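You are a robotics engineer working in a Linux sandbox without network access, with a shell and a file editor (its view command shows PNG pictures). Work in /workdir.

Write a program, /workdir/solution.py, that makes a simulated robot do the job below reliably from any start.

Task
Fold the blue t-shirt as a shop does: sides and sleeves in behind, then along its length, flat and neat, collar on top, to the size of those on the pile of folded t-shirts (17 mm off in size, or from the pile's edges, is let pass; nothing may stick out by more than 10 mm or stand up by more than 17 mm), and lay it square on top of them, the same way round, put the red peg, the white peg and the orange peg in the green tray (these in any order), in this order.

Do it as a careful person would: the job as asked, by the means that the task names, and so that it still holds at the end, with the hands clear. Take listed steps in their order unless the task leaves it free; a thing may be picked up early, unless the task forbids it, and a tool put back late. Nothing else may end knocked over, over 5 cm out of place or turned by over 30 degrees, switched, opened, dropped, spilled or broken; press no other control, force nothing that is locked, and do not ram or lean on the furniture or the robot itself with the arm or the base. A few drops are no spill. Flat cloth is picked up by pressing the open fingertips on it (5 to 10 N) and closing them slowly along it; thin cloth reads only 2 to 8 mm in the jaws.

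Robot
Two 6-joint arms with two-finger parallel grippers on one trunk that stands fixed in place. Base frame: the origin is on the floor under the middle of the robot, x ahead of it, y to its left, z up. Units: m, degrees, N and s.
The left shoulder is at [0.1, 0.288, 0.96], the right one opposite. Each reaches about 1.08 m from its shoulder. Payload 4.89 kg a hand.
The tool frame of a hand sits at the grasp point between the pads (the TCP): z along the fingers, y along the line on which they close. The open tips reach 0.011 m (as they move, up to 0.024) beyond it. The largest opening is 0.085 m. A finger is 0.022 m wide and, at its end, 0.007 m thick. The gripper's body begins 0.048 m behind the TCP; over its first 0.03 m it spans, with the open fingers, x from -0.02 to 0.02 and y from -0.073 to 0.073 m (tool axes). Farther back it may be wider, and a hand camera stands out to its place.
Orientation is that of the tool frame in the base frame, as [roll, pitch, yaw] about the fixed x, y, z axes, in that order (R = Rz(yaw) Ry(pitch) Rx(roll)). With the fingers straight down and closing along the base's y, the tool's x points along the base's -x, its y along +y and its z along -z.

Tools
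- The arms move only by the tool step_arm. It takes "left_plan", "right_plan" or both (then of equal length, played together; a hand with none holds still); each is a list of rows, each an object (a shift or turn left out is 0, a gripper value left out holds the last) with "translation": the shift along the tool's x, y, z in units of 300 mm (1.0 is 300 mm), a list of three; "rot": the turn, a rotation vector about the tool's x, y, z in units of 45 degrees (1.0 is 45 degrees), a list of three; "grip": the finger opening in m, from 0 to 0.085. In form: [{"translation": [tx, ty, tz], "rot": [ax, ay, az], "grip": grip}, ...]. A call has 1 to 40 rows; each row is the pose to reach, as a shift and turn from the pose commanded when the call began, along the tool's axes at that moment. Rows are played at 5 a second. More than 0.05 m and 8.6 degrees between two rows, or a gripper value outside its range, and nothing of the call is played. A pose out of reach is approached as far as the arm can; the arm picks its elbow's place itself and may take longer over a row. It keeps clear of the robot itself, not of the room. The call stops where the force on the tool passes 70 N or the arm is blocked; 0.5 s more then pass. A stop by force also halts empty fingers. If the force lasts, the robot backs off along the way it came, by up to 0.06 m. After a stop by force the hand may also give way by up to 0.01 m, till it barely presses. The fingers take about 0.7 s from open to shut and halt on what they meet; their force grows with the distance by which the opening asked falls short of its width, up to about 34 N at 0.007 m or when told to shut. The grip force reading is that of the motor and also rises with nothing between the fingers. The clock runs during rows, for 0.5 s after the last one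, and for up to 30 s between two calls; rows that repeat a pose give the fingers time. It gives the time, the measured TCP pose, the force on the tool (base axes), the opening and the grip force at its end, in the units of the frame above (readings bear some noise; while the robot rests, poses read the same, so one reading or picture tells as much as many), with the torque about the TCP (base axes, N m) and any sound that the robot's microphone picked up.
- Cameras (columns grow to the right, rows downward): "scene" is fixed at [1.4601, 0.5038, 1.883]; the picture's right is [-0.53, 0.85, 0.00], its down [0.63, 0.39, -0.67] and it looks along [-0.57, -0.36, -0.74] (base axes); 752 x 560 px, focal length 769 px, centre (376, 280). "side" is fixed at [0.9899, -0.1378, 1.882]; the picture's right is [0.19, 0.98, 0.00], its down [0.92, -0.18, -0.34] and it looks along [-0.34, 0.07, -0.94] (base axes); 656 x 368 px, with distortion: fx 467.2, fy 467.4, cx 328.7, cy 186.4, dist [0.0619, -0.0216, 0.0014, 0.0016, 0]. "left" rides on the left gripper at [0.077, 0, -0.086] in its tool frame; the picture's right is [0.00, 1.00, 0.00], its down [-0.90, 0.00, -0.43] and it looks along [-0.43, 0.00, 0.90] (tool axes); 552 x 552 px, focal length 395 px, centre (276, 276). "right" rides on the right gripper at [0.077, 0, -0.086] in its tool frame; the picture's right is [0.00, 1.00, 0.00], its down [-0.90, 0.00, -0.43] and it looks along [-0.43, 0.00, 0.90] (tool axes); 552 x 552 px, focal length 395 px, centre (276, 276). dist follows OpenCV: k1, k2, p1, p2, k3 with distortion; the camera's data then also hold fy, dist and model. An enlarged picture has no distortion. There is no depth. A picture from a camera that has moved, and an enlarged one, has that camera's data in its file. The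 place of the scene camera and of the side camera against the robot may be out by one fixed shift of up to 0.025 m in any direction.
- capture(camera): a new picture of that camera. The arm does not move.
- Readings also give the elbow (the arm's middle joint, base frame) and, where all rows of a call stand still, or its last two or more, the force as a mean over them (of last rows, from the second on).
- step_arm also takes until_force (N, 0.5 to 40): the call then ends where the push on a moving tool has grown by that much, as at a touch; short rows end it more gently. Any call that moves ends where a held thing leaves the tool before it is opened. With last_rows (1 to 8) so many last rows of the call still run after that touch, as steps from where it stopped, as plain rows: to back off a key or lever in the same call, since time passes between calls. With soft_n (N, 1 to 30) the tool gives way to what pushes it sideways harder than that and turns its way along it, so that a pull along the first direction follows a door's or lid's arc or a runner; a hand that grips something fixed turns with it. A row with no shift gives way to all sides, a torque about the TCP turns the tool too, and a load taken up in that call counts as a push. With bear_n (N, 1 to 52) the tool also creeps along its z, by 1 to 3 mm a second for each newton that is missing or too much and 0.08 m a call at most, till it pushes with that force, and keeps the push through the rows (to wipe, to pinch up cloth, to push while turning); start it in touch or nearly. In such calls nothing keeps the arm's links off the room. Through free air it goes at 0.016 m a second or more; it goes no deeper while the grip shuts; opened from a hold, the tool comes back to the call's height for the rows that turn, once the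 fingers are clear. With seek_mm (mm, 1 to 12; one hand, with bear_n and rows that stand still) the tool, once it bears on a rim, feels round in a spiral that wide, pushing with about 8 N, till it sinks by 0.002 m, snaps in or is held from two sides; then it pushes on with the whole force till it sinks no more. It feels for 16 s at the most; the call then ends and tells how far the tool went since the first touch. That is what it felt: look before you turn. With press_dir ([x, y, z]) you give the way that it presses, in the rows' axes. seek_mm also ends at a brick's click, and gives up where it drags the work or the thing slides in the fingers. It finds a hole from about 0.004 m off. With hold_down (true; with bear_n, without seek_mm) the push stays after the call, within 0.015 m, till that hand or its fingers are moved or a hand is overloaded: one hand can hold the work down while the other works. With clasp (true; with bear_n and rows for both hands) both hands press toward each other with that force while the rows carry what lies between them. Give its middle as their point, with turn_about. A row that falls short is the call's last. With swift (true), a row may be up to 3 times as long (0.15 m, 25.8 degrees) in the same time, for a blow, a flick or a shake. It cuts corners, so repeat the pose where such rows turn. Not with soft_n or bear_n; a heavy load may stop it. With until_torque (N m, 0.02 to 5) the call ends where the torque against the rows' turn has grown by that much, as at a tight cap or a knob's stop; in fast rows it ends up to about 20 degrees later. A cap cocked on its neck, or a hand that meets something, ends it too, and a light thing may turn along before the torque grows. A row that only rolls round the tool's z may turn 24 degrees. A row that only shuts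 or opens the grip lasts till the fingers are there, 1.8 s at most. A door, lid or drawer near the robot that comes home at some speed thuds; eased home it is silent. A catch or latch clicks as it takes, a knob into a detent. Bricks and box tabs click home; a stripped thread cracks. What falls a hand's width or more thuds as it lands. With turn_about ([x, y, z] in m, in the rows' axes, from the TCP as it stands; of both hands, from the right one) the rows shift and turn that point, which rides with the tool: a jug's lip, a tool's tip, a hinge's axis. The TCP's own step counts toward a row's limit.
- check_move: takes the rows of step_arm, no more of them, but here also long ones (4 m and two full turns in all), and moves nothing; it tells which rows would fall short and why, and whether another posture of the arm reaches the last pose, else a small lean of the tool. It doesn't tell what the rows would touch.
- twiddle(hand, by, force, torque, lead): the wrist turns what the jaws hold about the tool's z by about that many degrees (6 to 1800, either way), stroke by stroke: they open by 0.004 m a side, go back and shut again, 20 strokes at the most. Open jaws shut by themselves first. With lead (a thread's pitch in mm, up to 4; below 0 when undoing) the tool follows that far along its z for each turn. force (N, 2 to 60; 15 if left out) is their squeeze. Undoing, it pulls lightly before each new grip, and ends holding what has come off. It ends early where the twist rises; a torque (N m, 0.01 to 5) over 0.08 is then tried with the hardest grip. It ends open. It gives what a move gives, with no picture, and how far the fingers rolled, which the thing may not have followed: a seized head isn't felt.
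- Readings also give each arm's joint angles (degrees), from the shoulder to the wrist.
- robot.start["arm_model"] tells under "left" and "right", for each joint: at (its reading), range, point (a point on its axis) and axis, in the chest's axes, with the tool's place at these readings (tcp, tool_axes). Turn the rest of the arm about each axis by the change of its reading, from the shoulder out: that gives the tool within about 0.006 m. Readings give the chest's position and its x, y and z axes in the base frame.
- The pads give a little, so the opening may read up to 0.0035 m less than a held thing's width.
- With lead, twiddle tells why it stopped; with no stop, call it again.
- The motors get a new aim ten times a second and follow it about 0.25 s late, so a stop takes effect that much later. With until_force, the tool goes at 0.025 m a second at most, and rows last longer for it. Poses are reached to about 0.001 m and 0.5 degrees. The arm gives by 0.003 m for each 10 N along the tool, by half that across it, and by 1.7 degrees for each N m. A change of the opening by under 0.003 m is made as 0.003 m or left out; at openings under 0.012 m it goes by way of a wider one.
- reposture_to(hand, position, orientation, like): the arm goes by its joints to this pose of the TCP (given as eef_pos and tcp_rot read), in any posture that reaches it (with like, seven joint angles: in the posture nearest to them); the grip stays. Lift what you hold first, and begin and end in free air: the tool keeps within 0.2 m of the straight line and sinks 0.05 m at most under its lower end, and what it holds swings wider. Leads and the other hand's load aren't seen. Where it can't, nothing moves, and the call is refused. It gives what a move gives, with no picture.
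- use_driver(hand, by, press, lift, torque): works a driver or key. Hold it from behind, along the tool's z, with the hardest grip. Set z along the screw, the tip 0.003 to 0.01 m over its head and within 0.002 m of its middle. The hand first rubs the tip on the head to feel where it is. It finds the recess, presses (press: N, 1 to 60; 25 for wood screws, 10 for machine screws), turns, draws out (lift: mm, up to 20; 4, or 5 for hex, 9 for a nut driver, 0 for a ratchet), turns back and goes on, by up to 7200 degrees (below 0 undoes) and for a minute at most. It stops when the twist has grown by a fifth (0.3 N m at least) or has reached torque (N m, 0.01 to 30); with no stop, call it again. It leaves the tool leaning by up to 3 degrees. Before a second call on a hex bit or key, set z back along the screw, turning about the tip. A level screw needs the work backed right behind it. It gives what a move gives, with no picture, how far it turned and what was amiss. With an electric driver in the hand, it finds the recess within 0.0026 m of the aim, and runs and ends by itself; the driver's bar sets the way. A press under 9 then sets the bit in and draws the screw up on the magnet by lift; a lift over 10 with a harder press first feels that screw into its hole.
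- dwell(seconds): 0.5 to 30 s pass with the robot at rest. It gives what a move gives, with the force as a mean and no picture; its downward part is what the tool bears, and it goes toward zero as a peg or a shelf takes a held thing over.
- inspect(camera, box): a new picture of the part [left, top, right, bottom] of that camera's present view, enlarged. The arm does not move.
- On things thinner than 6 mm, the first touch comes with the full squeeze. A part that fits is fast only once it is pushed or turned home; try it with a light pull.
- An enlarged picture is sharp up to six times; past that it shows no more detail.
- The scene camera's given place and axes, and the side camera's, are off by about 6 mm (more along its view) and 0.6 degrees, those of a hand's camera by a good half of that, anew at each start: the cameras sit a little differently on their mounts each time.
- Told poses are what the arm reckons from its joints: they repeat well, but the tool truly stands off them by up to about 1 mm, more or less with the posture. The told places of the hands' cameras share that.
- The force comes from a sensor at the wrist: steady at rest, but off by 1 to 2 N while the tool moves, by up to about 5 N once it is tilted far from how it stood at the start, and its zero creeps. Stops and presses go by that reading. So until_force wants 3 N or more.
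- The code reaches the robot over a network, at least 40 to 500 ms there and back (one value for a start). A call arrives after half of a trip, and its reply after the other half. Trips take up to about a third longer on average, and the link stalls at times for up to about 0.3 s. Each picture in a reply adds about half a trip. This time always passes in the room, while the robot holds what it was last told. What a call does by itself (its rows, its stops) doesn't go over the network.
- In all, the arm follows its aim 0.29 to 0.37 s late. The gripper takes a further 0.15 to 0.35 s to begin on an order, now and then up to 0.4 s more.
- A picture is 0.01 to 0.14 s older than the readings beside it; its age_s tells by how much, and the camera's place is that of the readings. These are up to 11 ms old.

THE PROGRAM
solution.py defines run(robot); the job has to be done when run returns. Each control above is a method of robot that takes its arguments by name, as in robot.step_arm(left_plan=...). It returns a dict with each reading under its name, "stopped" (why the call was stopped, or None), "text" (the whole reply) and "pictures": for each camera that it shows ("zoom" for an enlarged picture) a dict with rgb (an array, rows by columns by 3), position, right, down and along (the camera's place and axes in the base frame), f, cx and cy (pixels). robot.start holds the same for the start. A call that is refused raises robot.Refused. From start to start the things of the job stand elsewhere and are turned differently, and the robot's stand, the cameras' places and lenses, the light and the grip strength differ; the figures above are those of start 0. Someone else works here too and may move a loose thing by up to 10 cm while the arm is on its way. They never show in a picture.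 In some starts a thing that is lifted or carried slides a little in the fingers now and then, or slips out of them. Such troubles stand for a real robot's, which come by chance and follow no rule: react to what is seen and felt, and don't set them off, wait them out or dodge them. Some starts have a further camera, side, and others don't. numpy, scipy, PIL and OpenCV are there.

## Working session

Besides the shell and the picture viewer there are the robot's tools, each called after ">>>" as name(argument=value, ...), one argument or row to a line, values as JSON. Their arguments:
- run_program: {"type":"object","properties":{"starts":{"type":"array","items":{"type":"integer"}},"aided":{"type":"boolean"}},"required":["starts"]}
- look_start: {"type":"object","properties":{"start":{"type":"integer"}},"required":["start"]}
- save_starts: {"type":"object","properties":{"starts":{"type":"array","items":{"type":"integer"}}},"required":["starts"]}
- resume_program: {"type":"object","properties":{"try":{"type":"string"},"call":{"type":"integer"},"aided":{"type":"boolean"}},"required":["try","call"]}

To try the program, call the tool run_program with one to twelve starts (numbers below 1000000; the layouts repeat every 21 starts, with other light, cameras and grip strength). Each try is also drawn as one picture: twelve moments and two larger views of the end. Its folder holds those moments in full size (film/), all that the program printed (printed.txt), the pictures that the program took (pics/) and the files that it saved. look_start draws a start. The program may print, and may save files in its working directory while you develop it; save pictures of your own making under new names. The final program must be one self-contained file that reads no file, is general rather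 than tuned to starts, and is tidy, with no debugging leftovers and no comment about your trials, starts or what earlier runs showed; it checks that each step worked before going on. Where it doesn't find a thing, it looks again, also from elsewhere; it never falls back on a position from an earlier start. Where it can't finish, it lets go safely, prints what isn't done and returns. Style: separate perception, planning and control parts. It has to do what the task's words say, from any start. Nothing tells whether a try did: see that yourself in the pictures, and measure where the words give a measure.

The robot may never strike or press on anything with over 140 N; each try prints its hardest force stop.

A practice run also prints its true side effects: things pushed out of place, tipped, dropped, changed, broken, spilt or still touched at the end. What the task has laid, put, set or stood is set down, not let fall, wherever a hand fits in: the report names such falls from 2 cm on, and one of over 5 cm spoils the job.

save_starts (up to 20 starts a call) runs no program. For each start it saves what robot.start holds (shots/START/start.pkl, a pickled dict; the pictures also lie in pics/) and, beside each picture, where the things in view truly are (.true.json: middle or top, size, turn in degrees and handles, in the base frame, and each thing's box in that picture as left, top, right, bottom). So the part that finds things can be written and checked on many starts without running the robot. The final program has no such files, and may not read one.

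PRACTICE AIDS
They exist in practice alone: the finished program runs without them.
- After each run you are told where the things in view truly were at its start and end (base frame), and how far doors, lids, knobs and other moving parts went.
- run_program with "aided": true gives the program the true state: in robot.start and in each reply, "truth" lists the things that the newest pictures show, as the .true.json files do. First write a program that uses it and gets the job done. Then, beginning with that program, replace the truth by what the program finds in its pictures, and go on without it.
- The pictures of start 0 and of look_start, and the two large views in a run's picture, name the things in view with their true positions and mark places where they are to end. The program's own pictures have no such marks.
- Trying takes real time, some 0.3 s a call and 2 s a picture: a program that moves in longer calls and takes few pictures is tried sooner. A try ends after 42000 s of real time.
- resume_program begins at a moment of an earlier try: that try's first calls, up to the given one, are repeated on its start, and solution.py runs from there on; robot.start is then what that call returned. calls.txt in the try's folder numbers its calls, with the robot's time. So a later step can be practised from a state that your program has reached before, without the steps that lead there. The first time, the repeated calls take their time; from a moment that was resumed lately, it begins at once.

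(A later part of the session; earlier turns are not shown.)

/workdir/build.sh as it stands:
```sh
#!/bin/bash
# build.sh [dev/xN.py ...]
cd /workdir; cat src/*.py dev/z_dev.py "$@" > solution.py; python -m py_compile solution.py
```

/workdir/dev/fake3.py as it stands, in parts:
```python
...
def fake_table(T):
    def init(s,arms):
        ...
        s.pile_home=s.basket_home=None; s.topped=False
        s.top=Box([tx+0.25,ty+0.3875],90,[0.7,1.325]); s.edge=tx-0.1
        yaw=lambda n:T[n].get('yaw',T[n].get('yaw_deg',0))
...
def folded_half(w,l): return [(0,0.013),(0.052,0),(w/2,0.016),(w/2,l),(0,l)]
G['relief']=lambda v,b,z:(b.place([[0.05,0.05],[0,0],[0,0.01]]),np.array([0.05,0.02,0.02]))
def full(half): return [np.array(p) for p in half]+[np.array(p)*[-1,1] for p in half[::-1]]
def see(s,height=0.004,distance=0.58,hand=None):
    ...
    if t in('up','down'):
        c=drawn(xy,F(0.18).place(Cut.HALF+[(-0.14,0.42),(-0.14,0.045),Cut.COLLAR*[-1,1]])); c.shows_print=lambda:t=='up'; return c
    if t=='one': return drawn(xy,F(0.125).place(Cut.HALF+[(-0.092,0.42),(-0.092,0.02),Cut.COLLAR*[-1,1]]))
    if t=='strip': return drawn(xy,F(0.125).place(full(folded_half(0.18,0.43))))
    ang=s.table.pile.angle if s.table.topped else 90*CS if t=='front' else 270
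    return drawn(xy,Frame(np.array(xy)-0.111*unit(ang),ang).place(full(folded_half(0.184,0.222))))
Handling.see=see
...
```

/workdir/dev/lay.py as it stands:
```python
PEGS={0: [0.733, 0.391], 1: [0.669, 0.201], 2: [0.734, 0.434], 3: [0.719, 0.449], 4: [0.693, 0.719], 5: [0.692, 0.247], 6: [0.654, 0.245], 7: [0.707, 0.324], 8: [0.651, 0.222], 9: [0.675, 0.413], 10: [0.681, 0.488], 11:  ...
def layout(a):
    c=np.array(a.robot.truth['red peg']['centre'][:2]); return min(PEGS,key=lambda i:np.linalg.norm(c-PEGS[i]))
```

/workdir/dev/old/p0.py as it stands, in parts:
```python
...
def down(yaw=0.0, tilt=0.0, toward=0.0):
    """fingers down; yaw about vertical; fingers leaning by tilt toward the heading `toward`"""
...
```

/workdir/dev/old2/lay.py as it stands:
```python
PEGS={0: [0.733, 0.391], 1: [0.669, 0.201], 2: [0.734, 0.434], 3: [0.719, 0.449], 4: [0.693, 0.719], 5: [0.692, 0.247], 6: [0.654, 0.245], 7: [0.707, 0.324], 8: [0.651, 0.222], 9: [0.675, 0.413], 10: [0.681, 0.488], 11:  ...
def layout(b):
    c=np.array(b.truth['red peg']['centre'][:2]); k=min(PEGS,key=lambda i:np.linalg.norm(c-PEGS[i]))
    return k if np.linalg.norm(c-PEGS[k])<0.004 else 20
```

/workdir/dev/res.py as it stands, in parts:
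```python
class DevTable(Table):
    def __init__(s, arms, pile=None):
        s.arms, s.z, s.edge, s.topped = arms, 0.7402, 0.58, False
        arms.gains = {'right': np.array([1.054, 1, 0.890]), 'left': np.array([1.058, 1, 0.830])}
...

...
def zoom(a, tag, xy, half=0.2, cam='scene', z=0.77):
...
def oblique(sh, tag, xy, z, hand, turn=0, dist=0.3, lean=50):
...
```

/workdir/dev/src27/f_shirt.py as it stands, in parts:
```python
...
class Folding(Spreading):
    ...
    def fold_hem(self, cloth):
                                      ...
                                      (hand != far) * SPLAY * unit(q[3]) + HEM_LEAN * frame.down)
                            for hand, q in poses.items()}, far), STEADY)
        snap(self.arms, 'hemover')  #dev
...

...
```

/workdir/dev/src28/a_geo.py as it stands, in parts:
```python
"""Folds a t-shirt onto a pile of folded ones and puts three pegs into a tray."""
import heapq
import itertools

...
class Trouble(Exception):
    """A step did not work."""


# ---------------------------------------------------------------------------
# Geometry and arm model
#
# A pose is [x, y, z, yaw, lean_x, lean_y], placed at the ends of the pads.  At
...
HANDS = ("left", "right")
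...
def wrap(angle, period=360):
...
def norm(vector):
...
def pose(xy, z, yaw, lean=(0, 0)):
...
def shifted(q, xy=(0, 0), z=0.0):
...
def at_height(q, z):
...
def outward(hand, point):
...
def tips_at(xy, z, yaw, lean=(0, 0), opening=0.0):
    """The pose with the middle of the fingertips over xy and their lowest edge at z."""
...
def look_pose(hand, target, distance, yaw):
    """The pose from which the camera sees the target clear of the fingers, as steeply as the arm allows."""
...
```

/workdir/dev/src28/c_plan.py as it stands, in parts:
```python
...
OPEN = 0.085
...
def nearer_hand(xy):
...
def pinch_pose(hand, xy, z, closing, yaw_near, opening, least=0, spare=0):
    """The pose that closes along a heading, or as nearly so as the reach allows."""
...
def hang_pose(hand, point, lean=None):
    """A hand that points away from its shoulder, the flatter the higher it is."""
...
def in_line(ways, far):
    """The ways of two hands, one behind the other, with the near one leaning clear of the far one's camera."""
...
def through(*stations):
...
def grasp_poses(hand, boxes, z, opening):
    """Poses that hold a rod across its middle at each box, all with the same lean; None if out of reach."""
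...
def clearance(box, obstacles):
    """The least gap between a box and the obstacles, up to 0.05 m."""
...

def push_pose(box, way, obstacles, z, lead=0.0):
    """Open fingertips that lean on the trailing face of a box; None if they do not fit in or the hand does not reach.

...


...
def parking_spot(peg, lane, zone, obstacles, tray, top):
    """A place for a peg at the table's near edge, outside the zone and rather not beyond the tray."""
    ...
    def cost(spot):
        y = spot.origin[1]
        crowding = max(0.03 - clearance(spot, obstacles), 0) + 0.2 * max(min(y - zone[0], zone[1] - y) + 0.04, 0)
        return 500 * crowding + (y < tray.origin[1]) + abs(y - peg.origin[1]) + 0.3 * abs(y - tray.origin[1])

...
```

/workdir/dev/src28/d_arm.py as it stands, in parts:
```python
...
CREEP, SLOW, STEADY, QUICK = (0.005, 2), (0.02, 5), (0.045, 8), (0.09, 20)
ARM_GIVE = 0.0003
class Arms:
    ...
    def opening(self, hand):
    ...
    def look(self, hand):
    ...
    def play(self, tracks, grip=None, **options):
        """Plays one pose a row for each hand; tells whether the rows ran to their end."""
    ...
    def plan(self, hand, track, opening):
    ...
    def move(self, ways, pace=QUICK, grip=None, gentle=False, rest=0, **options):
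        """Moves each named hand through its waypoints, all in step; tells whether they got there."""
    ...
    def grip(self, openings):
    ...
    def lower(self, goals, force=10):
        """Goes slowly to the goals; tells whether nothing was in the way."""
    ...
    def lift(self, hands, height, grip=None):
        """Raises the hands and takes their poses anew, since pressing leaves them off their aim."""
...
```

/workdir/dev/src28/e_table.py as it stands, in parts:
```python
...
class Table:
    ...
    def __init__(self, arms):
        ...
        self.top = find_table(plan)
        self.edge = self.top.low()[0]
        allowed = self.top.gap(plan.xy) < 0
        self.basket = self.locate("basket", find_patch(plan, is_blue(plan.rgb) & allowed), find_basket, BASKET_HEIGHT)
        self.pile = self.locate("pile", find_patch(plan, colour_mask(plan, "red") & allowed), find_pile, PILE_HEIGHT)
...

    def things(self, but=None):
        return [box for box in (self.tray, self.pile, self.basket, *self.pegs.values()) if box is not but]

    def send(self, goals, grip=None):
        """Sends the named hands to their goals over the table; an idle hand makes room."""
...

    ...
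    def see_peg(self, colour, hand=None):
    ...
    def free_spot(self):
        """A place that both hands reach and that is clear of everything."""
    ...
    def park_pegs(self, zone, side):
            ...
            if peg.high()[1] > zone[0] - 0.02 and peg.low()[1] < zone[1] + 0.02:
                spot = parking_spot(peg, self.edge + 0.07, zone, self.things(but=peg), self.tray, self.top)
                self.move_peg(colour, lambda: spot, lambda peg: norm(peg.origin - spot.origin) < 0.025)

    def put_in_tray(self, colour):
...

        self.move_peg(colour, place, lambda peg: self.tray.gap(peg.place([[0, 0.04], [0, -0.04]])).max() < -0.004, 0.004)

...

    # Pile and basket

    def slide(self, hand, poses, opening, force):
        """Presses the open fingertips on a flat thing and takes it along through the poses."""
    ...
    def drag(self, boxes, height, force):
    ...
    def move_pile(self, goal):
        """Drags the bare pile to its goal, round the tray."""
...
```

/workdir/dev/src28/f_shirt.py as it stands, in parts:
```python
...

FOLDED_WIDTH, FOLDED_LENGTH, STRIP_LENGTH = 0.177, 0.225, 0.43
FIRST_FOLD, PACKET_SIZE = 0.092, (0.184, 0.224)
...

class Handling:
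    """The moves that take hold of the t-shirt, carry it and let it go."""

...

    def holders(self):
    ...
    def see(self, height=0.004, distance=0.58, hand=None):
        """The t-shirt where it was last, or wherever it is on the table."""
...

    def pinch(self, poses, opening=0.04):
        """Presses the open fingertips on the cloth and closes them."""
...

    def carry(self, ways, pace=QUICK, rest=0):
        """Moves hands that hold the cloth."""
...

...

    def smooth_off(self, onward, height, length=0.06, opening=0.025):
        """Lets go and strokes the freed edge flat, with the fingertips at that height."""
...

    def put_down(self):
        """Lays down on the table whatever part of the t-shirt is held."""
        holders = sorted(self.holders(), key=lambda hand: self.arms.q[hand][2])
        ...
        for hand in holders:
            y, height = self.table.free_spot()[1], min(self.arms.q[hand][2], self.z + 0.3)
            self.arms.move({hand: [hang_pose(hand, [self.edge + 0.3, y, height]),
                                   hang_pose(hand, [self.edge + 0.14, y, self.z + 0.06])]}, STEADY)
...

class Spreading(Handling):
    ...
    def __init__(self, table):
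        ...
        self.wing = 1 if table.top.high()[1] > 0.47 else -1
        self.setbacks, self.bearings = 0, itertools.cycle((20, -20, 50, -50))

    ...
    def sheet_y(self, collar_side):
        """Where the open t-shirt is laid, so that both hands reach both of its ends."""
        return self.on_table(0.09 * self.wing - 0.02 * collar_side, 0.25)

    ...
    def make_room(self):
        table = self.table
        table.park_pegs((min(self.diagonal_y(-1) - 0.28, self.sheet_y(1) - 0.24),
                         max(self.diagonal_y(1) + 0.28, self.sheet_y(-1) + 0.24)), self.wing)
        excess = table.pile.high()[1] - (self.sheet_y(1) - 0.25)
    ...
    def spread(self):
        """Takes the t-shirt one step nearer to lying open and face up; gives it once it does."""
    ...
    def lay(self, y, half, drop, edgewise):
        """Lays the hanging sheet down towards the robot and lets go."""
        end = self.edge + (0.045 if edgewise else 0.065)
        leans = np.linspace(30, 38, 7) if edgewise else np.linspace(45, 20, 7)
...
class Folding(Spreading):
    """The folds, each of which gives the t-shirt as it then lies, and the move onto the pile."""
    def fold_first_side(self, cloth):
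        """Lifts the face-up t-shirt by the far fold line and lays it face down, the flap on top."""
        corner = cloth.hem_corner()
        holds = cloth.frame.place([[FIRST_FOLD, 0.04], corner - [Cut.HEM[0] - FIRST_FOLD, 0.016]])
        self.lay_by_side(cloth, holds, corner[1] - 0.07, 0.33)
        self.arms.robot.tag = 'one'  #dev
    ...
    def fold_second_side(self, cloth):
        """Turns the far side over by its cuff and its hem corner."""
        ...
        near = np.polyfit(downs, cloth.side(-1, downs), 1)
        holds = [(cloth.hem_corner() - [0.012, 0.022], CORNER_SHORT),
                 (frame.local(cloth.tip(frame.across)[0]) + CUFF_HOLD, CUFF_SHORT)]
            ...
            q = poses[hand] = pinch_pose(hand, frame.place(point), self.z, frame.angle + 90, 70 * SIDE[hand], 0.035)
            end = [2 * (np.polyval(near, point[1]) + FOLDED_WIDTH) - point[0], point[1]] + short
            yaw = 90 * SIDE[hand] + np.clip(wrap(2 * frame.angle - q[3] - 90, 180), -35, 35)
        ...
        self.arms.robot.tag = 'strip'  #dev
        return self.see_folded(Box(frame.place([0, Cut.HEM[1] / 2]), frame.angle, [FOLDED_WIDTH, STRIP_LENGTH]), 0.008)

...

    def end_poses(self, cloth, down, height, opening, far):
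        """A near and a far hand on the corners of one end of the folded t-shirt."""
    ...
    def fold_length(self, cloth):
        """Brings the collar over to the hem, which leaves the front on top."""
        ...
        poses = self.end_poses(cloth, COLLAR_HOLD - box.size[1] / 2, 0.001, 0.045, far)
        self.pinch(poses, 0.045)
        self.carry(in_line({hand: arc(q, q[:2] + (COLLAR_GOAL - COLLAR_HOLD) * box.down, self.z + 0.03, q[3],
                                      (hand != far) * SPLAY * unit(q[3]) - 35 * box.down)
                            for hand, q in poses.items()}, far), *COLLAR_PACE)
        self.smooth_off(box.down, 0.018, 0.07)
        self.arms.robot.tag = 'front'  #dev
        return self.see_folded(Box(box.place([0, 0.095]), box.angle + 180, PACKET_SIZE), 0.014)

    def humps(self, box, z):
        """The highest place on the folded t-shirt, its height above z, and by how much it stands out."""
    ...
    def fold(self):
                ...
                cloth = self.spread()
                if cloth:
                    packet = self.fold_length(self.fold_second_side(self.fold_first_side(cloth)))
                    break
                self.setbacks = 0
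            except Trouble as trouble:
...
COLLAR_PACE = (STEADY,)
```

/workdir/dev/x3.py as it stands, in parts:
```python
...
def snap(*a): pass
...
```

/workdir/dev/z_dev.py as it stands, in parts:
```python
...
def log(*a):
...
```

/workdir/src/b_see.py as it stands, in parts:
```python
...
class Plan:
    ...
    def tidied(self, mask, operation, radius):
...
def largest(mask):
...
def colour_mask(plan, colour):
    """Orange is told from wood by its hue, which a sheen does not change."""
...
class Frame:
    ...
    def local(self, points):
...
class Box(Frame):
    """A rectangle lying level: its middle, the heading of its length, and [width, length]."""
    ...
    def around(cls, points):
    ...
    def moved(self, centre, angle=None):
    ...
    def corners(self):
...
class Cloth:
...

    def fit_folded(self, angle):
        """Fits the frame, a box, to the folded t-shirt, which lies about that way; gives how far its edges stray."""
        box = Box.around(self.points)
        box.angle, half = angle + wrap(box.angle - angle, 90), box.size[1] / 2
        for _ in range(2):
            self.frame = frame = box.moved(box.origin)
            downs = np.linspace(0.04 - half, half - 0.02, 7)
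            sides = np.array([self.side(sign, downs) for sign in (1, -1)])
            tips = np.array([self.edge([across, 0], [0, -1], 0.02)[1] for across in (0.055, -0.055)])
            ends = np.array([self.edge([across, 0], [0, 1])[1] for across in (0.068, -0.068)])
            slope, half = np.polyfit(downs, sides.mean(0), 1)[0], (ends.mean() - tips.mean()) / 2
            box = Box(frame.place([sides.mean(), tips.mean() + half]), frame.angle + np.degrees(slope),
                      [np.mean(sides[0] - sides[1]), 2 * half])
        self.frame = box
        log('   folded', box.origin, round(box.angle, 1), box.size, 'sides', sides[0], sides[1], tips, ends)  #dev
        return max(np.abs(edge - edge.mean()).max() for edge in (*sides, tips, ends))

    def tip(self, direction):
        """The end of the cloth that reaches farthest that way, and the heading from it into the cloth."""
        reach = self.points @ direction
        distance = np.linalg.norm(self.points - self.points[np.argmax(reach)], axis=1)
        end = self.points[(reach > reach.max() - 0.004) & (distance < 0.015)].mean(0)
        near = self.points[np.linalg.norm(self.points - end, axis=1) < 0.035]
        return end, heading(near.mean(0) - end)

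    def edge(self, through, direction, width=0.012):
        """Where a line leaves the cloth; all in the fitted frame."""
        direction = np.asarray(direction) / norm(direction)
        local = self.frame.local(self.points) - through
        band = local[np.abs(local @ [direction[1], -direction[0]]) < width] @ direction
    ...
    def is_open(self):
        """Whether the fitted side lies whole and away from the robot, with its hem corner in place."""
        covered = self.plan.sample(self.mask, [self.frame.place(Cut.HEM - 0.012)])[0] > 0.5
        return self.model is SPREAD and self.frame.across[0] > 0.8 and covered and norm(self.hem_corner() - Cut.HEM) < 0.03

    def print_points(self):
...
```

```bash
cd /workdir && python - <<'EOF'
def edit(p, pairs):
    s=open(p).read()
    for a,b in pairs:
        if isinstance(a,tuple):
            i=s.index(a[0]); j=s.index(a[1],i) if a[1] else len(s); s=s[:i]+b+s[j:]
        else:
            assert s.count(a)==1,(p,a,s.count(a)); s=s.replace(a,b)
    open(p,'w').write(s)
open('dev/ed.py','w').write('''def edit(p, pairs):
    s=open(p).read()
    for a,b in pairs:
        if isinstance(a,tuple):
            i=s.index(a[0]); j=s.index(a[1],i) if a[1] else len(s); s=s[:i]+b+s[j:]
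        else:
            assert s.count(a)==1,(p,a,s.count(a)); s=s.replace(a,b)
    open(p,'w').write(s)
''')
edit('src/a_geo.py',[('import heapq\n','import contextlib\nimport heapq\n')])
edit('src/b_see.py',[
(('    def fit_folded','    def tip('),'''    def fit_folded(self, angle):
        """Fits the frame, a box, to the folded t-shirt, which lies about that way."""
        box = Box.around(self.points)
        box.angle, half = angle + wrap(box.angle - angle, 90), box.size[1] / 2
        for _ in range(2):
            self.frame = frame = box.moved(box.origin)
            downs = np.linspace(0.04 - half, half - 0.02, 7)
            sides = np.array([self.side(sign, downs) for sign in (1, -1)])
            top = np.mean([self.edge([across, 0], [0, -1], 0.02)[1] for across in (0.055, -0.055)])
            bottom = np.mean([self.edge([across, 0], [0, 1])[1] for across in (0.068, -0.068)])
            slope, half = np.polyfit(downs, sides.mean(0), 1)[0], (bottom - top) / 2
            first, second = np.median(sides, axis=1)
            box = Box(frame.place([(first + second) / 2, top + half]), frame.angle + np.degrees(slope),
                      [first - second, 2 * half])
        self.frame = box
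        log('   folded', box.origin, round(box.angle, 1), box.size, 'out', round(self.overhang(), 4), 'sides', sides[0], sides[1])  #dev

    def overhang(self):
        """How far the cloth sticks out of the fitted box; the collar's points get a little more room."""
        box = self.frame
        return Box(box.place([0, -0.002]), box.angle, box.size + [0, 0.004]).gap(self.points).max()

    def uncovered(self):
        """How far the red t-shirt underneath shows beyond the fitted box."""
        red = self.plan.tidied(colour_mask(self.plan, "red") | self.mask, cv2.MORPH_CLOSE, 0.003)
        red = largest(self.plan.tidied(red, cv2.MORPH_OPEN, 0.012)) & ~self.mask
        return self.frame.gap(self.plan.xy[red]).max(initial=0)

'''),
('[self.frame.place(Cut.HEM - 0.012)]','[self.frame.place(Cut.HEM - 0.018)]'),
('''        return self.model is SPREAD and self.frame.across[0] > 0.8 and covered and norm(self.hem_corner() - Cut.HEM) < 0.03
''','''        return (self.model is SPREAD and self.frame.across[0] > 0.8 and covered
                and norm(self.hem_corner() - Cut.HEM) < 0.03)
''')])
edit('src/c_plan.py',[
('def push_pose(','''def low_way(start, goal, lane, things):
    """Poses that carry a peg just above what lies in its way; they go round tall things by a lane along y."""
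    def traced(corners):
        way = [q for first, last in zip(corners[:-1], corners[1:])
               for q in np.linspace(first, last, 3 + int(norm(last[:2] - first[:2]) / 0.02))]
        heights = [max([height for box, height in things if clearance(Box(q, q[3], (0.09, 0.1)), [box]) < 0.012],
                       default=0) for q in way]
        return way, np.maximum(ndimage.maximum_filter1d(heights, 3), 0.002)

    detour = [start] + [np.r_[lane, q[1], goal[2:]] for q in (start, goal)] + [goal]
    way, heights = min(traced([start, goal]), traced(detour), key=lambda trace: np.sum(trace[1] > TRAY_HEIGHT))
    return [at_height(q, start[2] + height + 0.008) for q, height in zip(way, heights)]


def crowding(peg, things):
    """How far across a peg has to be slid for the open hand to fit in beside it."""
    for (box, height), sign in itertools.product(things, (1, -1)):
        room = 0.07 if height > TRAY_HEIGHT else 0.03
        for across in np.arange(0.012, room, 0.003) if box.gap(peg.origin) > 0 else ():
            if box.gap(peg.place([[sign * across, 0.015], [sign * across, -0.015]])).min() < 0:
                return sign * (across - room - 0.012)
    return 0.0


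def push_pose('''),
('''        crowding = max(0.03 - clearance(spot, obstacles), 0) + 0.2 * max(min(y - zone[0], zone[1] - y) + 0.04, 0)
        return 500 * crowding +''','''        intrusion = max(0.03 - clearance(spot, obstacles), 0) + 0.2 * max(min(y - zone[0], zone[1] - y) + 0.04, 0)
        return 500 * intrusion +''')])
edit('src/e_table.py',[
(('    def things(','    def send('),'''    def standing(self, but=None):
        """The things on the table with their heights."""
        things = [(self.tray, TRAY_HEIGHT), (self.pile, PILE_HEIGHT + 0.04 * self.topped), (self.basket, BASKET_HEIGHT)]
        return [thing for thing in things + [(peg, PEG_HEIGHT) for peg in self.pegs.values()] if thing[0] is not but]

    def things(self, but=None):
        return [box for box, _ in self.standing(but)]

'''),
('''        self.edge = self.top.low()[0]
''','''        self.edge = self.top.low()[0]
        self.lane = self.edge + 0.07
'''),
('''                spot = parking_spot(peg, self.edge + 0.07, zone, self.things(but=peg), self.tray, self.top)
                self.move_peg(colour, lambda: spot, lambda peg: norm(peg.origin - spot.origin) < 0.025)
''','''                spot = parking_spot(peg, self.lane, zone, self.things(but=peg), self.tray, self.top)
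                with contextlib.suppress(Trouble):
                    self.move_peg(colour, lambda: spot, lambda peg: norm(peg.origin - spot.origin) < 0.025)
'''),
(('        self.move_peg(colour, place, lambda peg: self.tray','    # Pile and basket'),'''        def inside(peg):
            return self.tray.gap(peg.place([[0, 0.04], [0, -0.04]])).max() < -0.004

        self.move_peg(colour, place, inside, 0.004)

    def move_peg(self, colour, place, arrived, floor=0.0):
        """Takes a peg to a place, by way of a spot that both hands reach if need be."""
        if colour not in self.pegs:
            self.see_peg(colour)
        blocked = False
        for _ in range(14):
            goal, peg = place(), self.pegs[colour]
            hand = next((hand for hand in ("right", "left") if grasp_poses(hand, [peg, goal], self.z, 0.04)),
                        nearer_hand(peg.origin))
            peg = self.see_peg(colour, hand)
            if arrived(peg):
                return
            shift = crowding(peg, self.standing(but=peg))
            blocked = shift != 0 and not blocked
            if blocked:
                self.slide_peg(hand, colour, shift)
                continue
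            direct = grasp_poses(hand, [peg, goal], self.z + 0.003, 0.04)
            poses = direct or grasp_poses(hand, [peg, peg.moved(self.free_spot(), 0)], self.z + 0.003, 0.04)
            if poses:
                self.carry_peg(hand, colour, poses[0], shifted(poses[1], z=floor if direct else 0))
        raise Trouble(f"the {colour} peg could not be moved")

    def slide_peg(self, hand, colour, shift):
        """Slides a peg sideways under the open fingertips."""
        peg, away = self.pegs[colour], outward(hand, self.pegs[colour].origin)
        yaw, aside = away + wrap(peg.angle + 90 - away, 180), 0.004 * np.sign(shift)
        log('   slide peg', colour, shift)  #dev
        self.slide(hand, [tips_at(peg.place([across, 0]), self.z + PEG_HEIGHT, yaw, opening=0.04)
                          for across in (aside, aside + shift)], 0.04, 4)
        self.pegs[colour] = peg.moved(peg.place([shift, 0]))

    def carry_peg(self, hand, colour, start, goal):
        """Carries a peg low over the table and sets it down."""
        arms, peg = self.arms, self.pegs[colour]
        self.send({hand: shifted(start, z=0.045)}, {hand: 0.04})
        if not arms.lower({hand: start}):
            arms.lift([hand], 0.003)
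        arms.grip({hand: 0.012})
        if arms.holds(hand):
            arms.move({hand: low_way(arms.q[hand], goal, self.lane, self.standing(but=peg))}, STEADY)
        if arms.holds(hand):
            arms.lower({hand: at_height(arms.q[hand], goal[2] - 0.002)}, 4)
        self.pegs[colour] = peg.moved(arms.q[hand][:2], arms.q[hand][3])
        arms.grip({hand: 0.025})
        arms.lift([hand], 0.05)

''')])
edit('src/f_shirt.py',[
(('FOLDED_WIDTH, FOLDED_LENGTH','class Handling'),'''STRIP_SIZE, PACKET_SIZE = (0.183, 0.433), (0.183, 0.229)
FIRST_FOLD = 0.095
CUFF_HOLD, CUFF_SHORT = np.array([-0.03, 0.022]), np.array([0.03, -0.018])
CORNER_HOLD, CORNER_SHORT = np.array([-0.012, -0.022]), np.array([0.032, 0.0])
COLLAR_HOLD, COLLAR_GOAL = 0.042, 0.398
PULL = ((-0.22, 0.075, 10), (-0.145, 0.11, 15), (-0.078, 0.09, 20), (-0.04, 0.065, 25), (0.0, 0.03, 30))
ROUNDS = 32


'''),
(('    def pinch(','    def carry('),'''    def press(self, poses):
        """Sets the open fingertips on the cloth with a light force."""
        arms = self.arms
        free = {hand: arms.force(hand)[2] for hand in poses}
        steps = dict.fromkeys(poses, 0.005 * arms.lower({hand: shifted(q, z=0.004) for hand, q in poses.items()}, 12))
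        for _ in range(8):
            arms.play({hand: [shifted(arms.q[hand], z=-step)] for hand, step in steps.items()})
            pressed = {hand: arms.force(hand)[2] - free[hand] for hand in poses}
            steps = {hand: 0.003 if force < 1.2 else (7 - force) * ARM_GIVE
                     for hand, force in pressed.items() if not 4.5 < force < 11}
            if not steps:
                break

    def pinch(self, poses, opening=0.04, thickness=0.0):
        """Pinches the cloth up; a hand that gets none, or less than that thickness, tries a wider bite."""
        arms, pending = self.arms, poses
        self.table.send({hand: shifted(q, z=0.06) for hand, q in poses.items()}, dict.fromkeys(poses, opening))
        for wider, least in ((0.01, thickness), (0.02, thickness), (0.0, 0.0)):
            self.press(pending)
            arms.grip(dict.fromkeys(pending, 0))
            pending = {hand: q for hand, q in pending.items() if not arms.holds(hand) or arms.opening(hand) < least}
            if not pending:
                return
            log('   thin pinch', {hand: arms.opening(hand) for hand in pending})  #dev
            arms.lift(pending, 0.008, dict.fromkeys(pending, opening + wider))
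            arms.lift(pending, 0.012)
        arms.grip(dict.fromkeys(poses, opening))
        arms.lift(poses, 0.05)
        raise Trouble("the t-shirt was not pinched")

'''),
('def smooth_off(self, onward, height, length=0.06, opening=0.025):','def smooth_off(self, onward, height, length=0.06, opening=0.025):'),
('''    def put_down(self):
''','''    def put_down(self, y=None):
'''),
('''            y, height = self.table.free_spot()[1], min(self.arms.q[hand][2], self.z + 0.3)
''','''            y, height = self.table.free_spot()[1] if y is None else y, min(self.arms.q[hand][2], self.z + 0.3)
'''),
('self.setbacks, self.bearings = 0, itertools.cycle((20, -20, 50, -50))','self.rounds, self.setbacks, self.bearings = ROUNDS, 0, itertools.cycle((20, -20, 50, -50))'),
('0.02 * collar_side, 0.25)','0.02 * collar_side, 0.285)'),
('self.sheet_y(1) - 0.24)','self.sheet_y(1) - 0.27)'),('self.sheet_y(-1) + 0.24)','self.sheet_y(-1) + 0.27)'),
('(0.045 if edgewise','(0.055 if edgewise'),
('''        corner = cloth.hem_corner()
        holds = cloth.frame.place([[FIRST_FOLD, 0.04], corner - [Cut.HEM[0] - FIRST_FOLD, 0.016]])
''','''        corner, line = cloth.hem_corner(), cloth.middle_line() + FIRST_FOLD
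        log('   line', line, corner)  #dev
        holds = cloth.frame.place([[line, 0.04], corner - [Cut.HEM[0] - line, 0.016]])
'''),
('(cloth.hem_corner() - [0.012, 0.022], CORNER_SHORT)','(cloth.hem_corner() + CORNER_HOLD, CORNER_SHORT)'),
('+ FOLDED_WIDTH) - point[0]','+ STRIP_SIZE[0]) - point[0]'),
(('        return self.see_folded(Box(frame.place([0, Cut.HEM[1] / 2])','    def end_poses'),'''        strip = Box(frame.place([0, Cut.HEM[1] / 2]), frame.angle, STRIP_SIZE)
        return self.see_folded(strip, 0.008, (0.014, 0.025), 0.013)

    def see_folded(self, box, height=0.014, slack=0.012, overhang=0.0095):
        """The folded t-shirt, which should lie about in that box; Trouble if it has another shape."""
        self.xy = box.origin
        cloth = self.see(height, 0.27 + 0.4 * box.size[1])
        cloth.fit_folded(box.angle)
        if (np.abs(cloth.frame.size - box.size) > slack).any() or cloth.overhang() > overhang:
            raise Trouble("the t-shirt is not folded neatly to size")
        return cloth

'''),
('self.pinch(poses, 0.045)','self.pinch(poses, 0.045, 0.0032)'),
(', far), *COLLAR_PACE)',', far), STEADY)'),
('self.smooth_off(box.down, 0.018, 0.07)','self.smooth_off(box.down, 0.018)'),
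('box.angle + 180, PACKET_SIZE), 0.014)','box.angle + 180, PACKET_SIZE))'),
(('    def humps(',None),'''    def hump(self, box, z):
        """The highest place on the folded t-shirt, and by how much it stands up."""
        hand = nearer_hand(box.origin)
        q, views = look_pose(hand, [*box.origin, z + 0.02], 0.36, 0), []
        for aside in (-0.05, 0.05):
            self.table.send({hand: shifted(q, [-0.02, aside])}, {hand: OPEN})
            self.arms.robot.tag = 'st'  #dev
            views.append(self.arms.look(hand))
        places, heights = relief(views, Box(box.place([0, 0.006]), box.angle, box.size - [0.008, 0.035]), z)
        top = np.percentile(heights, 99.5)
        places = places[heights >= top]
        log('   relief', np.percentile(heights, [10, 50, 90, 99.5, 100]))  #dev
        return places[np.argmin(np.linalg.norm(places - np.median(places, 0), axis=1))], top - np.median(heights)

    def flatten(self, box, z, most):
        """Pats down what stands up by more than that; gives how far it then does."""
        place, rise = self.hump(box, z)
        for _ in range(4):
            if rise < most:
                break
            log('   pat', box.local(place))  #dev
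            hand = nearer_hand(place)
            q = pinch_pose(hand, place, z + 0.006, 90, 0, 0.02)
            self.table.send({hand: shifted(q, z=0.05)}, {hand: 0.02})
            self.arms.move({hand: q}, SLOW)
            self.arms.play({hand: [self.arms.q[hand]] * 8}, bear_n=10)
            self.arms.lift([hand], 0.05)
            place, rise = self.hump(box, z)
        return rise

    def beside_pile(self, cloth):
        """Brings the folded t-shirt and the pile end to end, the same way round, where both hands reach them."""
        table = self.table
        y = max(table.tray.high()[1] + 0.295, -0.05)
        goal = Box([self.edge + 0.13, y + PACKET_SIZE[1] / 2], 270, PACKET_SIZE)
        self.arms.robot.tag = 'packet'  #dev
        for _ in range(3):
            if norm(cloth.frame.origin - goal.origin) < 0.01 and abs(wrap(cloth.frame.angle - goal.angle)) < 4:
                break
            table.drag([cloth.frame, goal], 0.012, 4)
            cloth = self.see_folded(goal)
        box = goal.moved(cloth.frame.origin, cloth.frame.angle)
        self.flatten(cloth.frame, self.z, 0.0105)
        table.move_pile(table.pile.moved(box.place([0, box.size[1] / 2 + 0.148]), box.angle))
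        self.arms.robot.tag = 'packet'  #dev
        return self.see_folded(box)

    def pull_onto_pile(self, cloth):
        """Takes the folded t-shirt by its fold and draws it onto the pile, lifted enough to leave that in place."""
        box, pile = cloth.frame, self.table.pile
        far, end = nearer_hand(pile.place([0, -0.02])), box.size[1] / 2 - 0.0205
        poses = self.end_poses(cloth, box.size[1] / 2 - 0.012, 0.002, 0.05, far)
        stations = [{hand: pose(pile.place([box.local(q[:2])[0], end + down]), self.z + PILE_HEIGHT + z,
                                q[3] + wrap(pile.angle - box.angle), q[4:] - lean * pile.down)
                     for hand, q in poses.items()} for down, z, lean in PULL]
        self.pinch(poses, 0.05, 0.005)
        lifted = {hand: shifted(self.arms.q[hand], z=0.06) for hand in HANDS}
        self.table.topped = True
        self.carry(in_line(through(lifted, *stations), far), (0.03, 6))
        self.smooth_off(pile.down, PILE_HEIGHT + 0.02, 0.04)

    def check_stack(self):
        pile = self.table.pile
        if self.flatten(pile, self.z + PILE_HEIGHT, 0.014) > 0.017:
            raise Trouble("the t-shirt does not lie flat on the pile")
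        self.arms.robot.tag = 'pile'  #dev
        cloth = self.see_folded(pile, PILE_HEIGHT + 0.014, 0.016, 0.01)
        off = np.abs(pile.local(cloth.frame.corners()) - pile.local(pile.corners())).max()
        log('   off', pile.local(cloth.frame.origin), wrap(cloth.frame.angle - pile.angle), off, cloth.uncovered())  #dev
        if max(off, cloth.uncovered()) > 0.017:
            raise Trouble("the t-shirt does not lie square on the pile")

    def take_off_pile(self):
        """Lays the t-shirt down well to the left of the pile, unless it lies clear of that."""
        pile = self.table.pile
        y = pile.origin[1] + 0.33
        self.put_down(y)
        cloth = self.see(PILE_HEIGHT * self.table.topped)
        inner = cloth.plan.xy[cloth.plan.tidied(cloth.mask, cv2.MORPH_ERODE, 0.015)]
        gaps = pile.gap(inner)
        if gaps.min() < 0.03:
            on_top = gaps.min() < -0.04
            point = inner[np.argmin(gaps) if on_top else np.argmax(gaps)]
            hand = nearer_hand(point)
            self.pinch({hand: pinch_pose(hand, point, self.z + on_top * PILE_HEIGHT, 90, 0, 0.05)}, 0.05)
            self.carry({hand: hang_pose(hand, np.r_[point, self.z + 0.4])})
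            self.put_down(y)
        self.table.topped = False

    def make_packet(self):
        """Spreads and folds the t-shirt, going back as far as needed where a step fails."""
        while self.rounds:
            self.rounds -= 1
            try:
                cloth = self.spread()
                self.setbacks *= cloth is not None
                if cloth:
                    return self.fold_length(self.fold_second_side(self.fold_first_side(cloth)))
            except Trouble as trouble:
                log('TROUBLE', trouble)  #dev
                snap(self.arms, 'trouble')  #dev
                self.setbacks += 1
                if len(self.holders()) == 2:
                    self.put_down()
        raise Trouble("the t-shirt could not be folded")

    def fold(self):
        """Folds the t-shirt and lays it on the pile; begins anew, while there is time, if it does not lie well."""
        self.make_room()
        aside = self.table.pile
        while True:
            packet = self.make_packet()
            try:
                self.pull_onto_pile(self.beside_pile(packet))
                return self.check_stack()
            except Trouble as trouble:
                log('TROUBLE', trouble)  #dev
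                if self.rounds < ROUNDS // 3:
                    raise
            self.take_off_pile()
            self.table.move_pile(aside)
'''),
('''                self.setbacks *= cloth is not None
                if cloth:
                    return self.fold_length(self.fold_second_side(self.fold_first_side(cloth)))
''','''                if cloth:
                    return self.fold_length(self.fold_second_side(self.fold_first_side(cloth)))
                self.setbacks = 0
''')])
EOF
cat > dev/x9.py <<'EOF'

_stack = Folding.check_stack
def check_stack(s):
    s.table.send({}); zoom(s.arms, 'on', s.table.pile.origin, z=0.8)
    try: _stack(s)
    finally: oblique(s, 'obl', s.table.pile.origin, 0.8, 'right')
Folding.check_stack = check_stack
EOF
./build.sh dev/lay.py dev/res.py && cat dev/fake.py && python dev/fake3.py "[4,11,0]" 1
```

```text
"""dry run: checks row limits and reach without the simulator"""
import sys,pickle,os,json
os.chdir('/workdir/tmp')
src=open('/workdir/solution.py').read(); G={}; exec(src,G); globals().update({k:v for k,v in G.items() if not k.startswith('__')})
class Fake:
    class Refused(Exception): pass
    def __init__(s,n):
        s.start=pickle.load(open(f'/workdir/shots/{n}/start.pkl','rb')); s.state=dict(s.start); s.n=0
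        T=[]
        for c in ('scene','left','right'):
            d=json.load(open(f'/workdir/shots/{n}/pics/000_{c}.true.json')); T+=d if isinstance(d,list) else d.get('things',d)
        s.start['truth']=T
    def step_arm(s,**kw):
        s.n+=1; k=3 if kw.get('swift') else 1; st=s.state=dict(s.state); st['stopped']=None
        for h in HANDS:
            if h+'_plan' not in kw: continue
            p0=np.array(st[h+'_eef_pos']); R0=Rotation.from_euler('xyz',st[h+'_tcp_rot'],degrees=True).as_matrix(); p,R=p0,R0
            rows=kw[h+'_plan']
            if kw.get("until_force",99)<=4: rows=rows[:max(1,len(rows)*2//3)]; st["stopped"]="force"
            for i,r in enumerate(rows):
                p1=p0+R0@np.array(r['translation'])*0.3; R1=R0@turned(np.array(r['rot'])*45)
                if norm(p1-p)>0.05*k or angle_between(R,R1)>8.6*k: print('  LIMIT',s.n,h,i,norm(p1-p),angle_between(R,R1))
                if not reachable(h,pose_from_axes(p1+PAD_END*R1[:,2],R1,0),-0.004): print('  REACH',s.n,h,i,pose_from_axes(p1+PAD_END*R1[:,2],R1,0))
                p,R=p1,R1
                if 'grip' in r: st[h+'_gripper_width']=max(r['grip'],0.003)
            st[h+'_eef_pos']=p.tolist(); st[h+'_tcp_rot']=Rotation.from_matrix(R).as_euler('xyz',degrees=True).tolist()
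        st['clock']+=0.2*len(rows)+0.9
        return st
    def capture(s,camera): return {'pictures':s.start['pictures']}
layout 4
  pile [ 0.955 -0.068] 197.0 basket [0.906 0.586] -3.0 tray 0.68 -0.19
  clock 0 calls 0 cpu 0
layout 11
  pile [ 0.97 -0.19] 208.0 basket [0.95  0.531] -8.0 tray 0.73 -0.24
  clock 0 calls 0 cpu 0
layout 0
  pile [ 1.025 -0.428] 163.0 basket [0.955 0.284] -7.0 tray 0.73 -0.54
  clock 0 calls 0 cpu 0Traceback (most recent call last):
  File "<string>", line 1764, in fold
  File "<string>", line 1440, in make_room
  File "<string>", line 1168, in park_pegs
AttributeError: 'Table' object has no attribute 'lane'
Traceback (most recent call last):
  File "<string>", line 1764, in fold
  File "<string>", line 1440, in make_room
  File "<string>", line 1168, in park_pegs
AttributeError: 'Table' object has no attribute 'lane'
Traceback (most recent call last):
  File "<string>", line 1764, in fold
  File "<string>", line 1440, in make_room
  File "<string>", line 1168, in park_pegs
AttributeError: 'Table' object has no attribute 'lane'
```

```bash
cd /workdir && sed -i 's/s.edge=tx-0.1$/s.edge=tx-0.1; s.lane=s.edge+0.07/' dev/fake3.py && sed -i 's/s.z, s.edge, s.topped = arms, 0.7402, 0.58, False/s.z, s.edge, s.topped, s.lane = arms, 0.7402, 0.58, False, 0.65/' dev/res.py && sed -i 's/folded_half(0.18,0.43)/folded_half(0.183,0.43)/; s/0.111\*unit(ang),ang).place(full(folded_half(0.184,0.222)))/0.114*unit(ang),ang).place(full(folded_half(0.184,0.228)))/; s/np.array(\[0.05,0.02,0.02\])/np.array([0.032,0.02,0.02])/' dev/fake3.py && ./build.sh dev/lay.py && (python dev/fake3.py "list(range(20))" 1 > tmp/f1.txt 2>&1 & python dev/fake3.py "list(range(20))" -1 > tmp/f2.txt 2>&1; wait); grep -v "push\|^  pile" tmp/f1.txt | cut -c1-200 | head -90
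```

```text
Traceback (most recent call last):
IndexError: index -1 is out of bounds for axis 0 with size 0
Traceback (most recent call last):
IndexError: index -1 is out of bounds for axis 0 with size 0
Traceback (most recent call last):
IndexError: index -1 is out of bounds for axis 0 with size 0
Traceback (most recent call last):
IndexError: index -1 is out of bounds for axis 0 with size 0
Traceback (most recent call last):
IndexError: index -1 is out of bounds for axis 0 with size 0
Traceback (most recent call last):
IndexError: index -1 is out of bounds for axis 0 with size 0
Traceback (most recent call last):
```

```bash
cd /workdir && sed -i "s/c.shows_print=lambda:t=='up'; return c/c.shows_print=lambda:t=='up'; c.middle_line=lambda:0.015; return c/" dev/fake3.py && (python dev/fake3.py "list(range(20))" 1 > tmp/f1.txt 2>&1 & python dev/fake3.py "list(range(20))" -1 > tmp/f2.txt 2>&1; wait); grep -v "push\|^  pile" tmp/f1.txt | cut -c1-200 | head -70
```

```text
layout 0
   park [0.7  0.42]   park [0.7  0.47]   park [ 0.7  -0.38]   pinch off left -10 [0.968 0.052] 0
  clock 557 calls 332 cpu 6
layout 1
  clock 541 calls 316 cpu 3
layout 2
   park [0.7   0.435]   park [0.7   0.485]   park [0.7   0.535]   pinch off left -10 [0.968 0.052] 0
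  clock 575 calls 341 cpu 4
layout 3
   park [0.7   0.505]   park [0.7   0.555]   pinch off left -10 [0.968 0.052] 0
  clock 557 calls 332 cpu 4
layout 4
  clock 481 calls 276 cpu 4
layout 5
  clock 547 calls 320 cpu 4
layout 6
  clock 555 calls 322 cpu 10
layout 7
   park [ 0.7  -0.42]   park [ 0.7  -0.47]   park [ 0.7  -0.52]   pinch off left -10 [0.968 0.052] 0
   pinch off left 20 [ 0.967 -0.04 ] 0
  clock 550 calls 323 cpu 4
layout 8
  clock 542 calls 316 cpu 7
layout 9
  clock 572 calls 341 cpu 4
layout 10
  clock 525 calls 311 cpu 5
layout 11
  clock 469 calls 270 cpu 4
layout 12
  clock 543 calls 316 cpu 3
layout 13
   park [ 0.65 -0.42]   park [ 0.65 -0.47]   park [ 0.65 -0.52]   pinch off left -10 [ 0.918 -0.038] 0
  clock 553 calls 321 cpu 4
layout 14
  clock 545 calls 316 cpu 3
layout 15
  clock 543 calls 316 cpu 3
layout 16
   park [ 0.65 -0.42]   park [ 0.65 -0.47]   park [ 0.65 -0.52]   pinch off left -10 [ 0.918 -0.038] 0
  clock 549 calls 316 cpu 4
layout 17
  clock 566 calls 334 cpu 4
layout 18
  clock 559 calls 332 cpu 4
layout 19
   park [ 0.65 -0.42]   park [ 0.65 -0.47]   park [ 0.65 -0.52]   pinch off left -10 [ 0.918 -0.038] 0
  clock 546 calls 316 cpu 7
```

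```bash
cd /workdir && grep -c . tmp/f1.txt tmp/f2.txt; grep -h "REACH\|LIMIT\|NOT\|TROUBLE\| at \|Error" tmp/f1.txt tmp/f2.txt | cut -c1-160 | head; grep -h "^layout\|pinch off" tmp/f2.txt | sed 's/.*pinch off/ off/' | tr '\n' ' ' | cut -c1-1500; echo; grep -A3 "layout 4$\|layout 11$" tmp/f2.txt | cut -c1-250; grep -c push tmp/f1.txt
```

```text
tmp/f1.txt:107
tmp/f2.txt:122
   park [0.7   0.465]   at ['fold', 'make_packet', 'spread', 'lay_by_side', 'pinch_pose']
TROUBLE a part of the t-shirt lies out of reach
layout 0  off right 70 [0.966 0.074] 0  off right -20 [0.967 0.04 ] 0 layout 1  off right 10 [0.916 0.034] 0 layout 2  off right 70 [0.966 0.074] 0  off right -20 [0.967 0.04 ] 0 layout 3  off right 70 [0.966 0.074] 0  off right -20 [0.967 0.04 ] 0 layout 4  off right 75 [0.916 0.189] 0  off right -10 [0.917 0.1  ] 0 layout 5  off right 25 [0.916 0.074] 0 layout 6  off right 25 [0.916 0.074] 0 layout 7  off right 70 [0.966 0.074] 0 layout 8  off right 25 [0.916 0.074] 0 layout 9  off right 25 [0.916 0.074] 0 layout 10  off right 25 [0.916 0.074] 0 layout 11  off right -25 [0.967 0.05 ] 0 layout 12  off right 10 [0.916 0.034] 0 layout 13 layout 14  off right 10 [0.916 0.034] 0 layout 15  off right 25 [0.916 0.074] 0 layout 16 layout 17  off right 25 [0.916 0.074] 0 layout 18  off right 25 [0.916 0.074] 0 layout 19 

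layout 4
  pile [ 0.955 -0.068] 197.0 basket [0.906 0.586] -3.0 tray 0.68 -0.19
   park [0.65  0.495]   pinch off right 75 [0.916 0.189] 0
   pinch off right -10 [0.917 0.1  ] 0
--
layout 11
  pile [ 0.97 -0.19] 208.0 basket [0.95  0.531] -8.0 tray 0.73 -0.24
   park [0.7   0.465]   at ['fold', 'make_packet', 'spread', 'lay_by_side', 'pinch_pose']
TROUBLE a part of the t-shirt lies out of reach
39
```

```bash
cd /workdir && python - <<'EOF'
exec(open('dev/ed.py').read())
edit('src/a_geo.py',[('''    """A step did not work."""
''','''    """A step did not work."""


# The last two arise where a picture holds nothing to measure.
FAILURES = (Trouble, ValueError, IndexError)
''')])
for p in ('src/f_shirt.py','src/g_run.py'):
    s=open(p).read().replace('except Trouble as trouble','except FAILURES as trouble'); open(p,'w').write(s)
edit('src/e_table.py',[('contextlib.suppress(Trouble)','contextlib.suppress(*FAILURES)')])
s=open('src/f_shirt.py').read().replace("log('TROUBLE', trouble)","log('TROUBLE', repr(trouble), [f.name for f in __import__('traceback').extract_tb(trouble.__traceback__)][1:])"); open('src/f_shirt.py','w').write(s)
EOF
cat > final.sh <<'EOF'
#!/bin/bash
# the file to hand in: src without the development lines
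cd /workdir; cat src/*.py | grep -v '#dev$' > solution.py; python -m py_compile solution.py; rm -rf __pycache__
EOF
chmod +x final.sh; ./final.sh; awk 'length>120' solution.py | head -20; python -m pyflakes solution.py 2>&1 | head; ./build.sh dev/lay.py dev/res.py dev/x9.py; python dev/fake3.py "[3]" 1 2>&1 | tail -5
```

```text
    near = [other for other in obstacles if norm(other.origin - box.origin) < (norm(other.size) + norm(box.size)) / 2 + 0.05]
                left = max(norm(after.origin - home.origin), PUSH_STEP * abs(wrap(after.angle - home.angle)) / PUSH_TURN)
            if min(clearance(box, [self.tray]) for box in blended(route)) < 0.01 or abs(wrap(pile.angle - goal.angle)) > 40:
                route[1:1] = [pile.moved([max(pile.origin[0], lane), pile.origin[1]]), goal.moved([lane, goal.origin[1]])]
python3.13: No module named pyflakes
AttributeError: 'Fake' object has no attribute 'inspect'
layout 3
  pile [ 0.985 -0.409] 210.0 basket [0.969 0.366] -7.0 tray 0.73 -0.44
   park [0.7   0.505]   park [0.7   0.555]   pinch off left -10 [0.968 0.052] 0
  clock 401 calls 243 cpu 3
```

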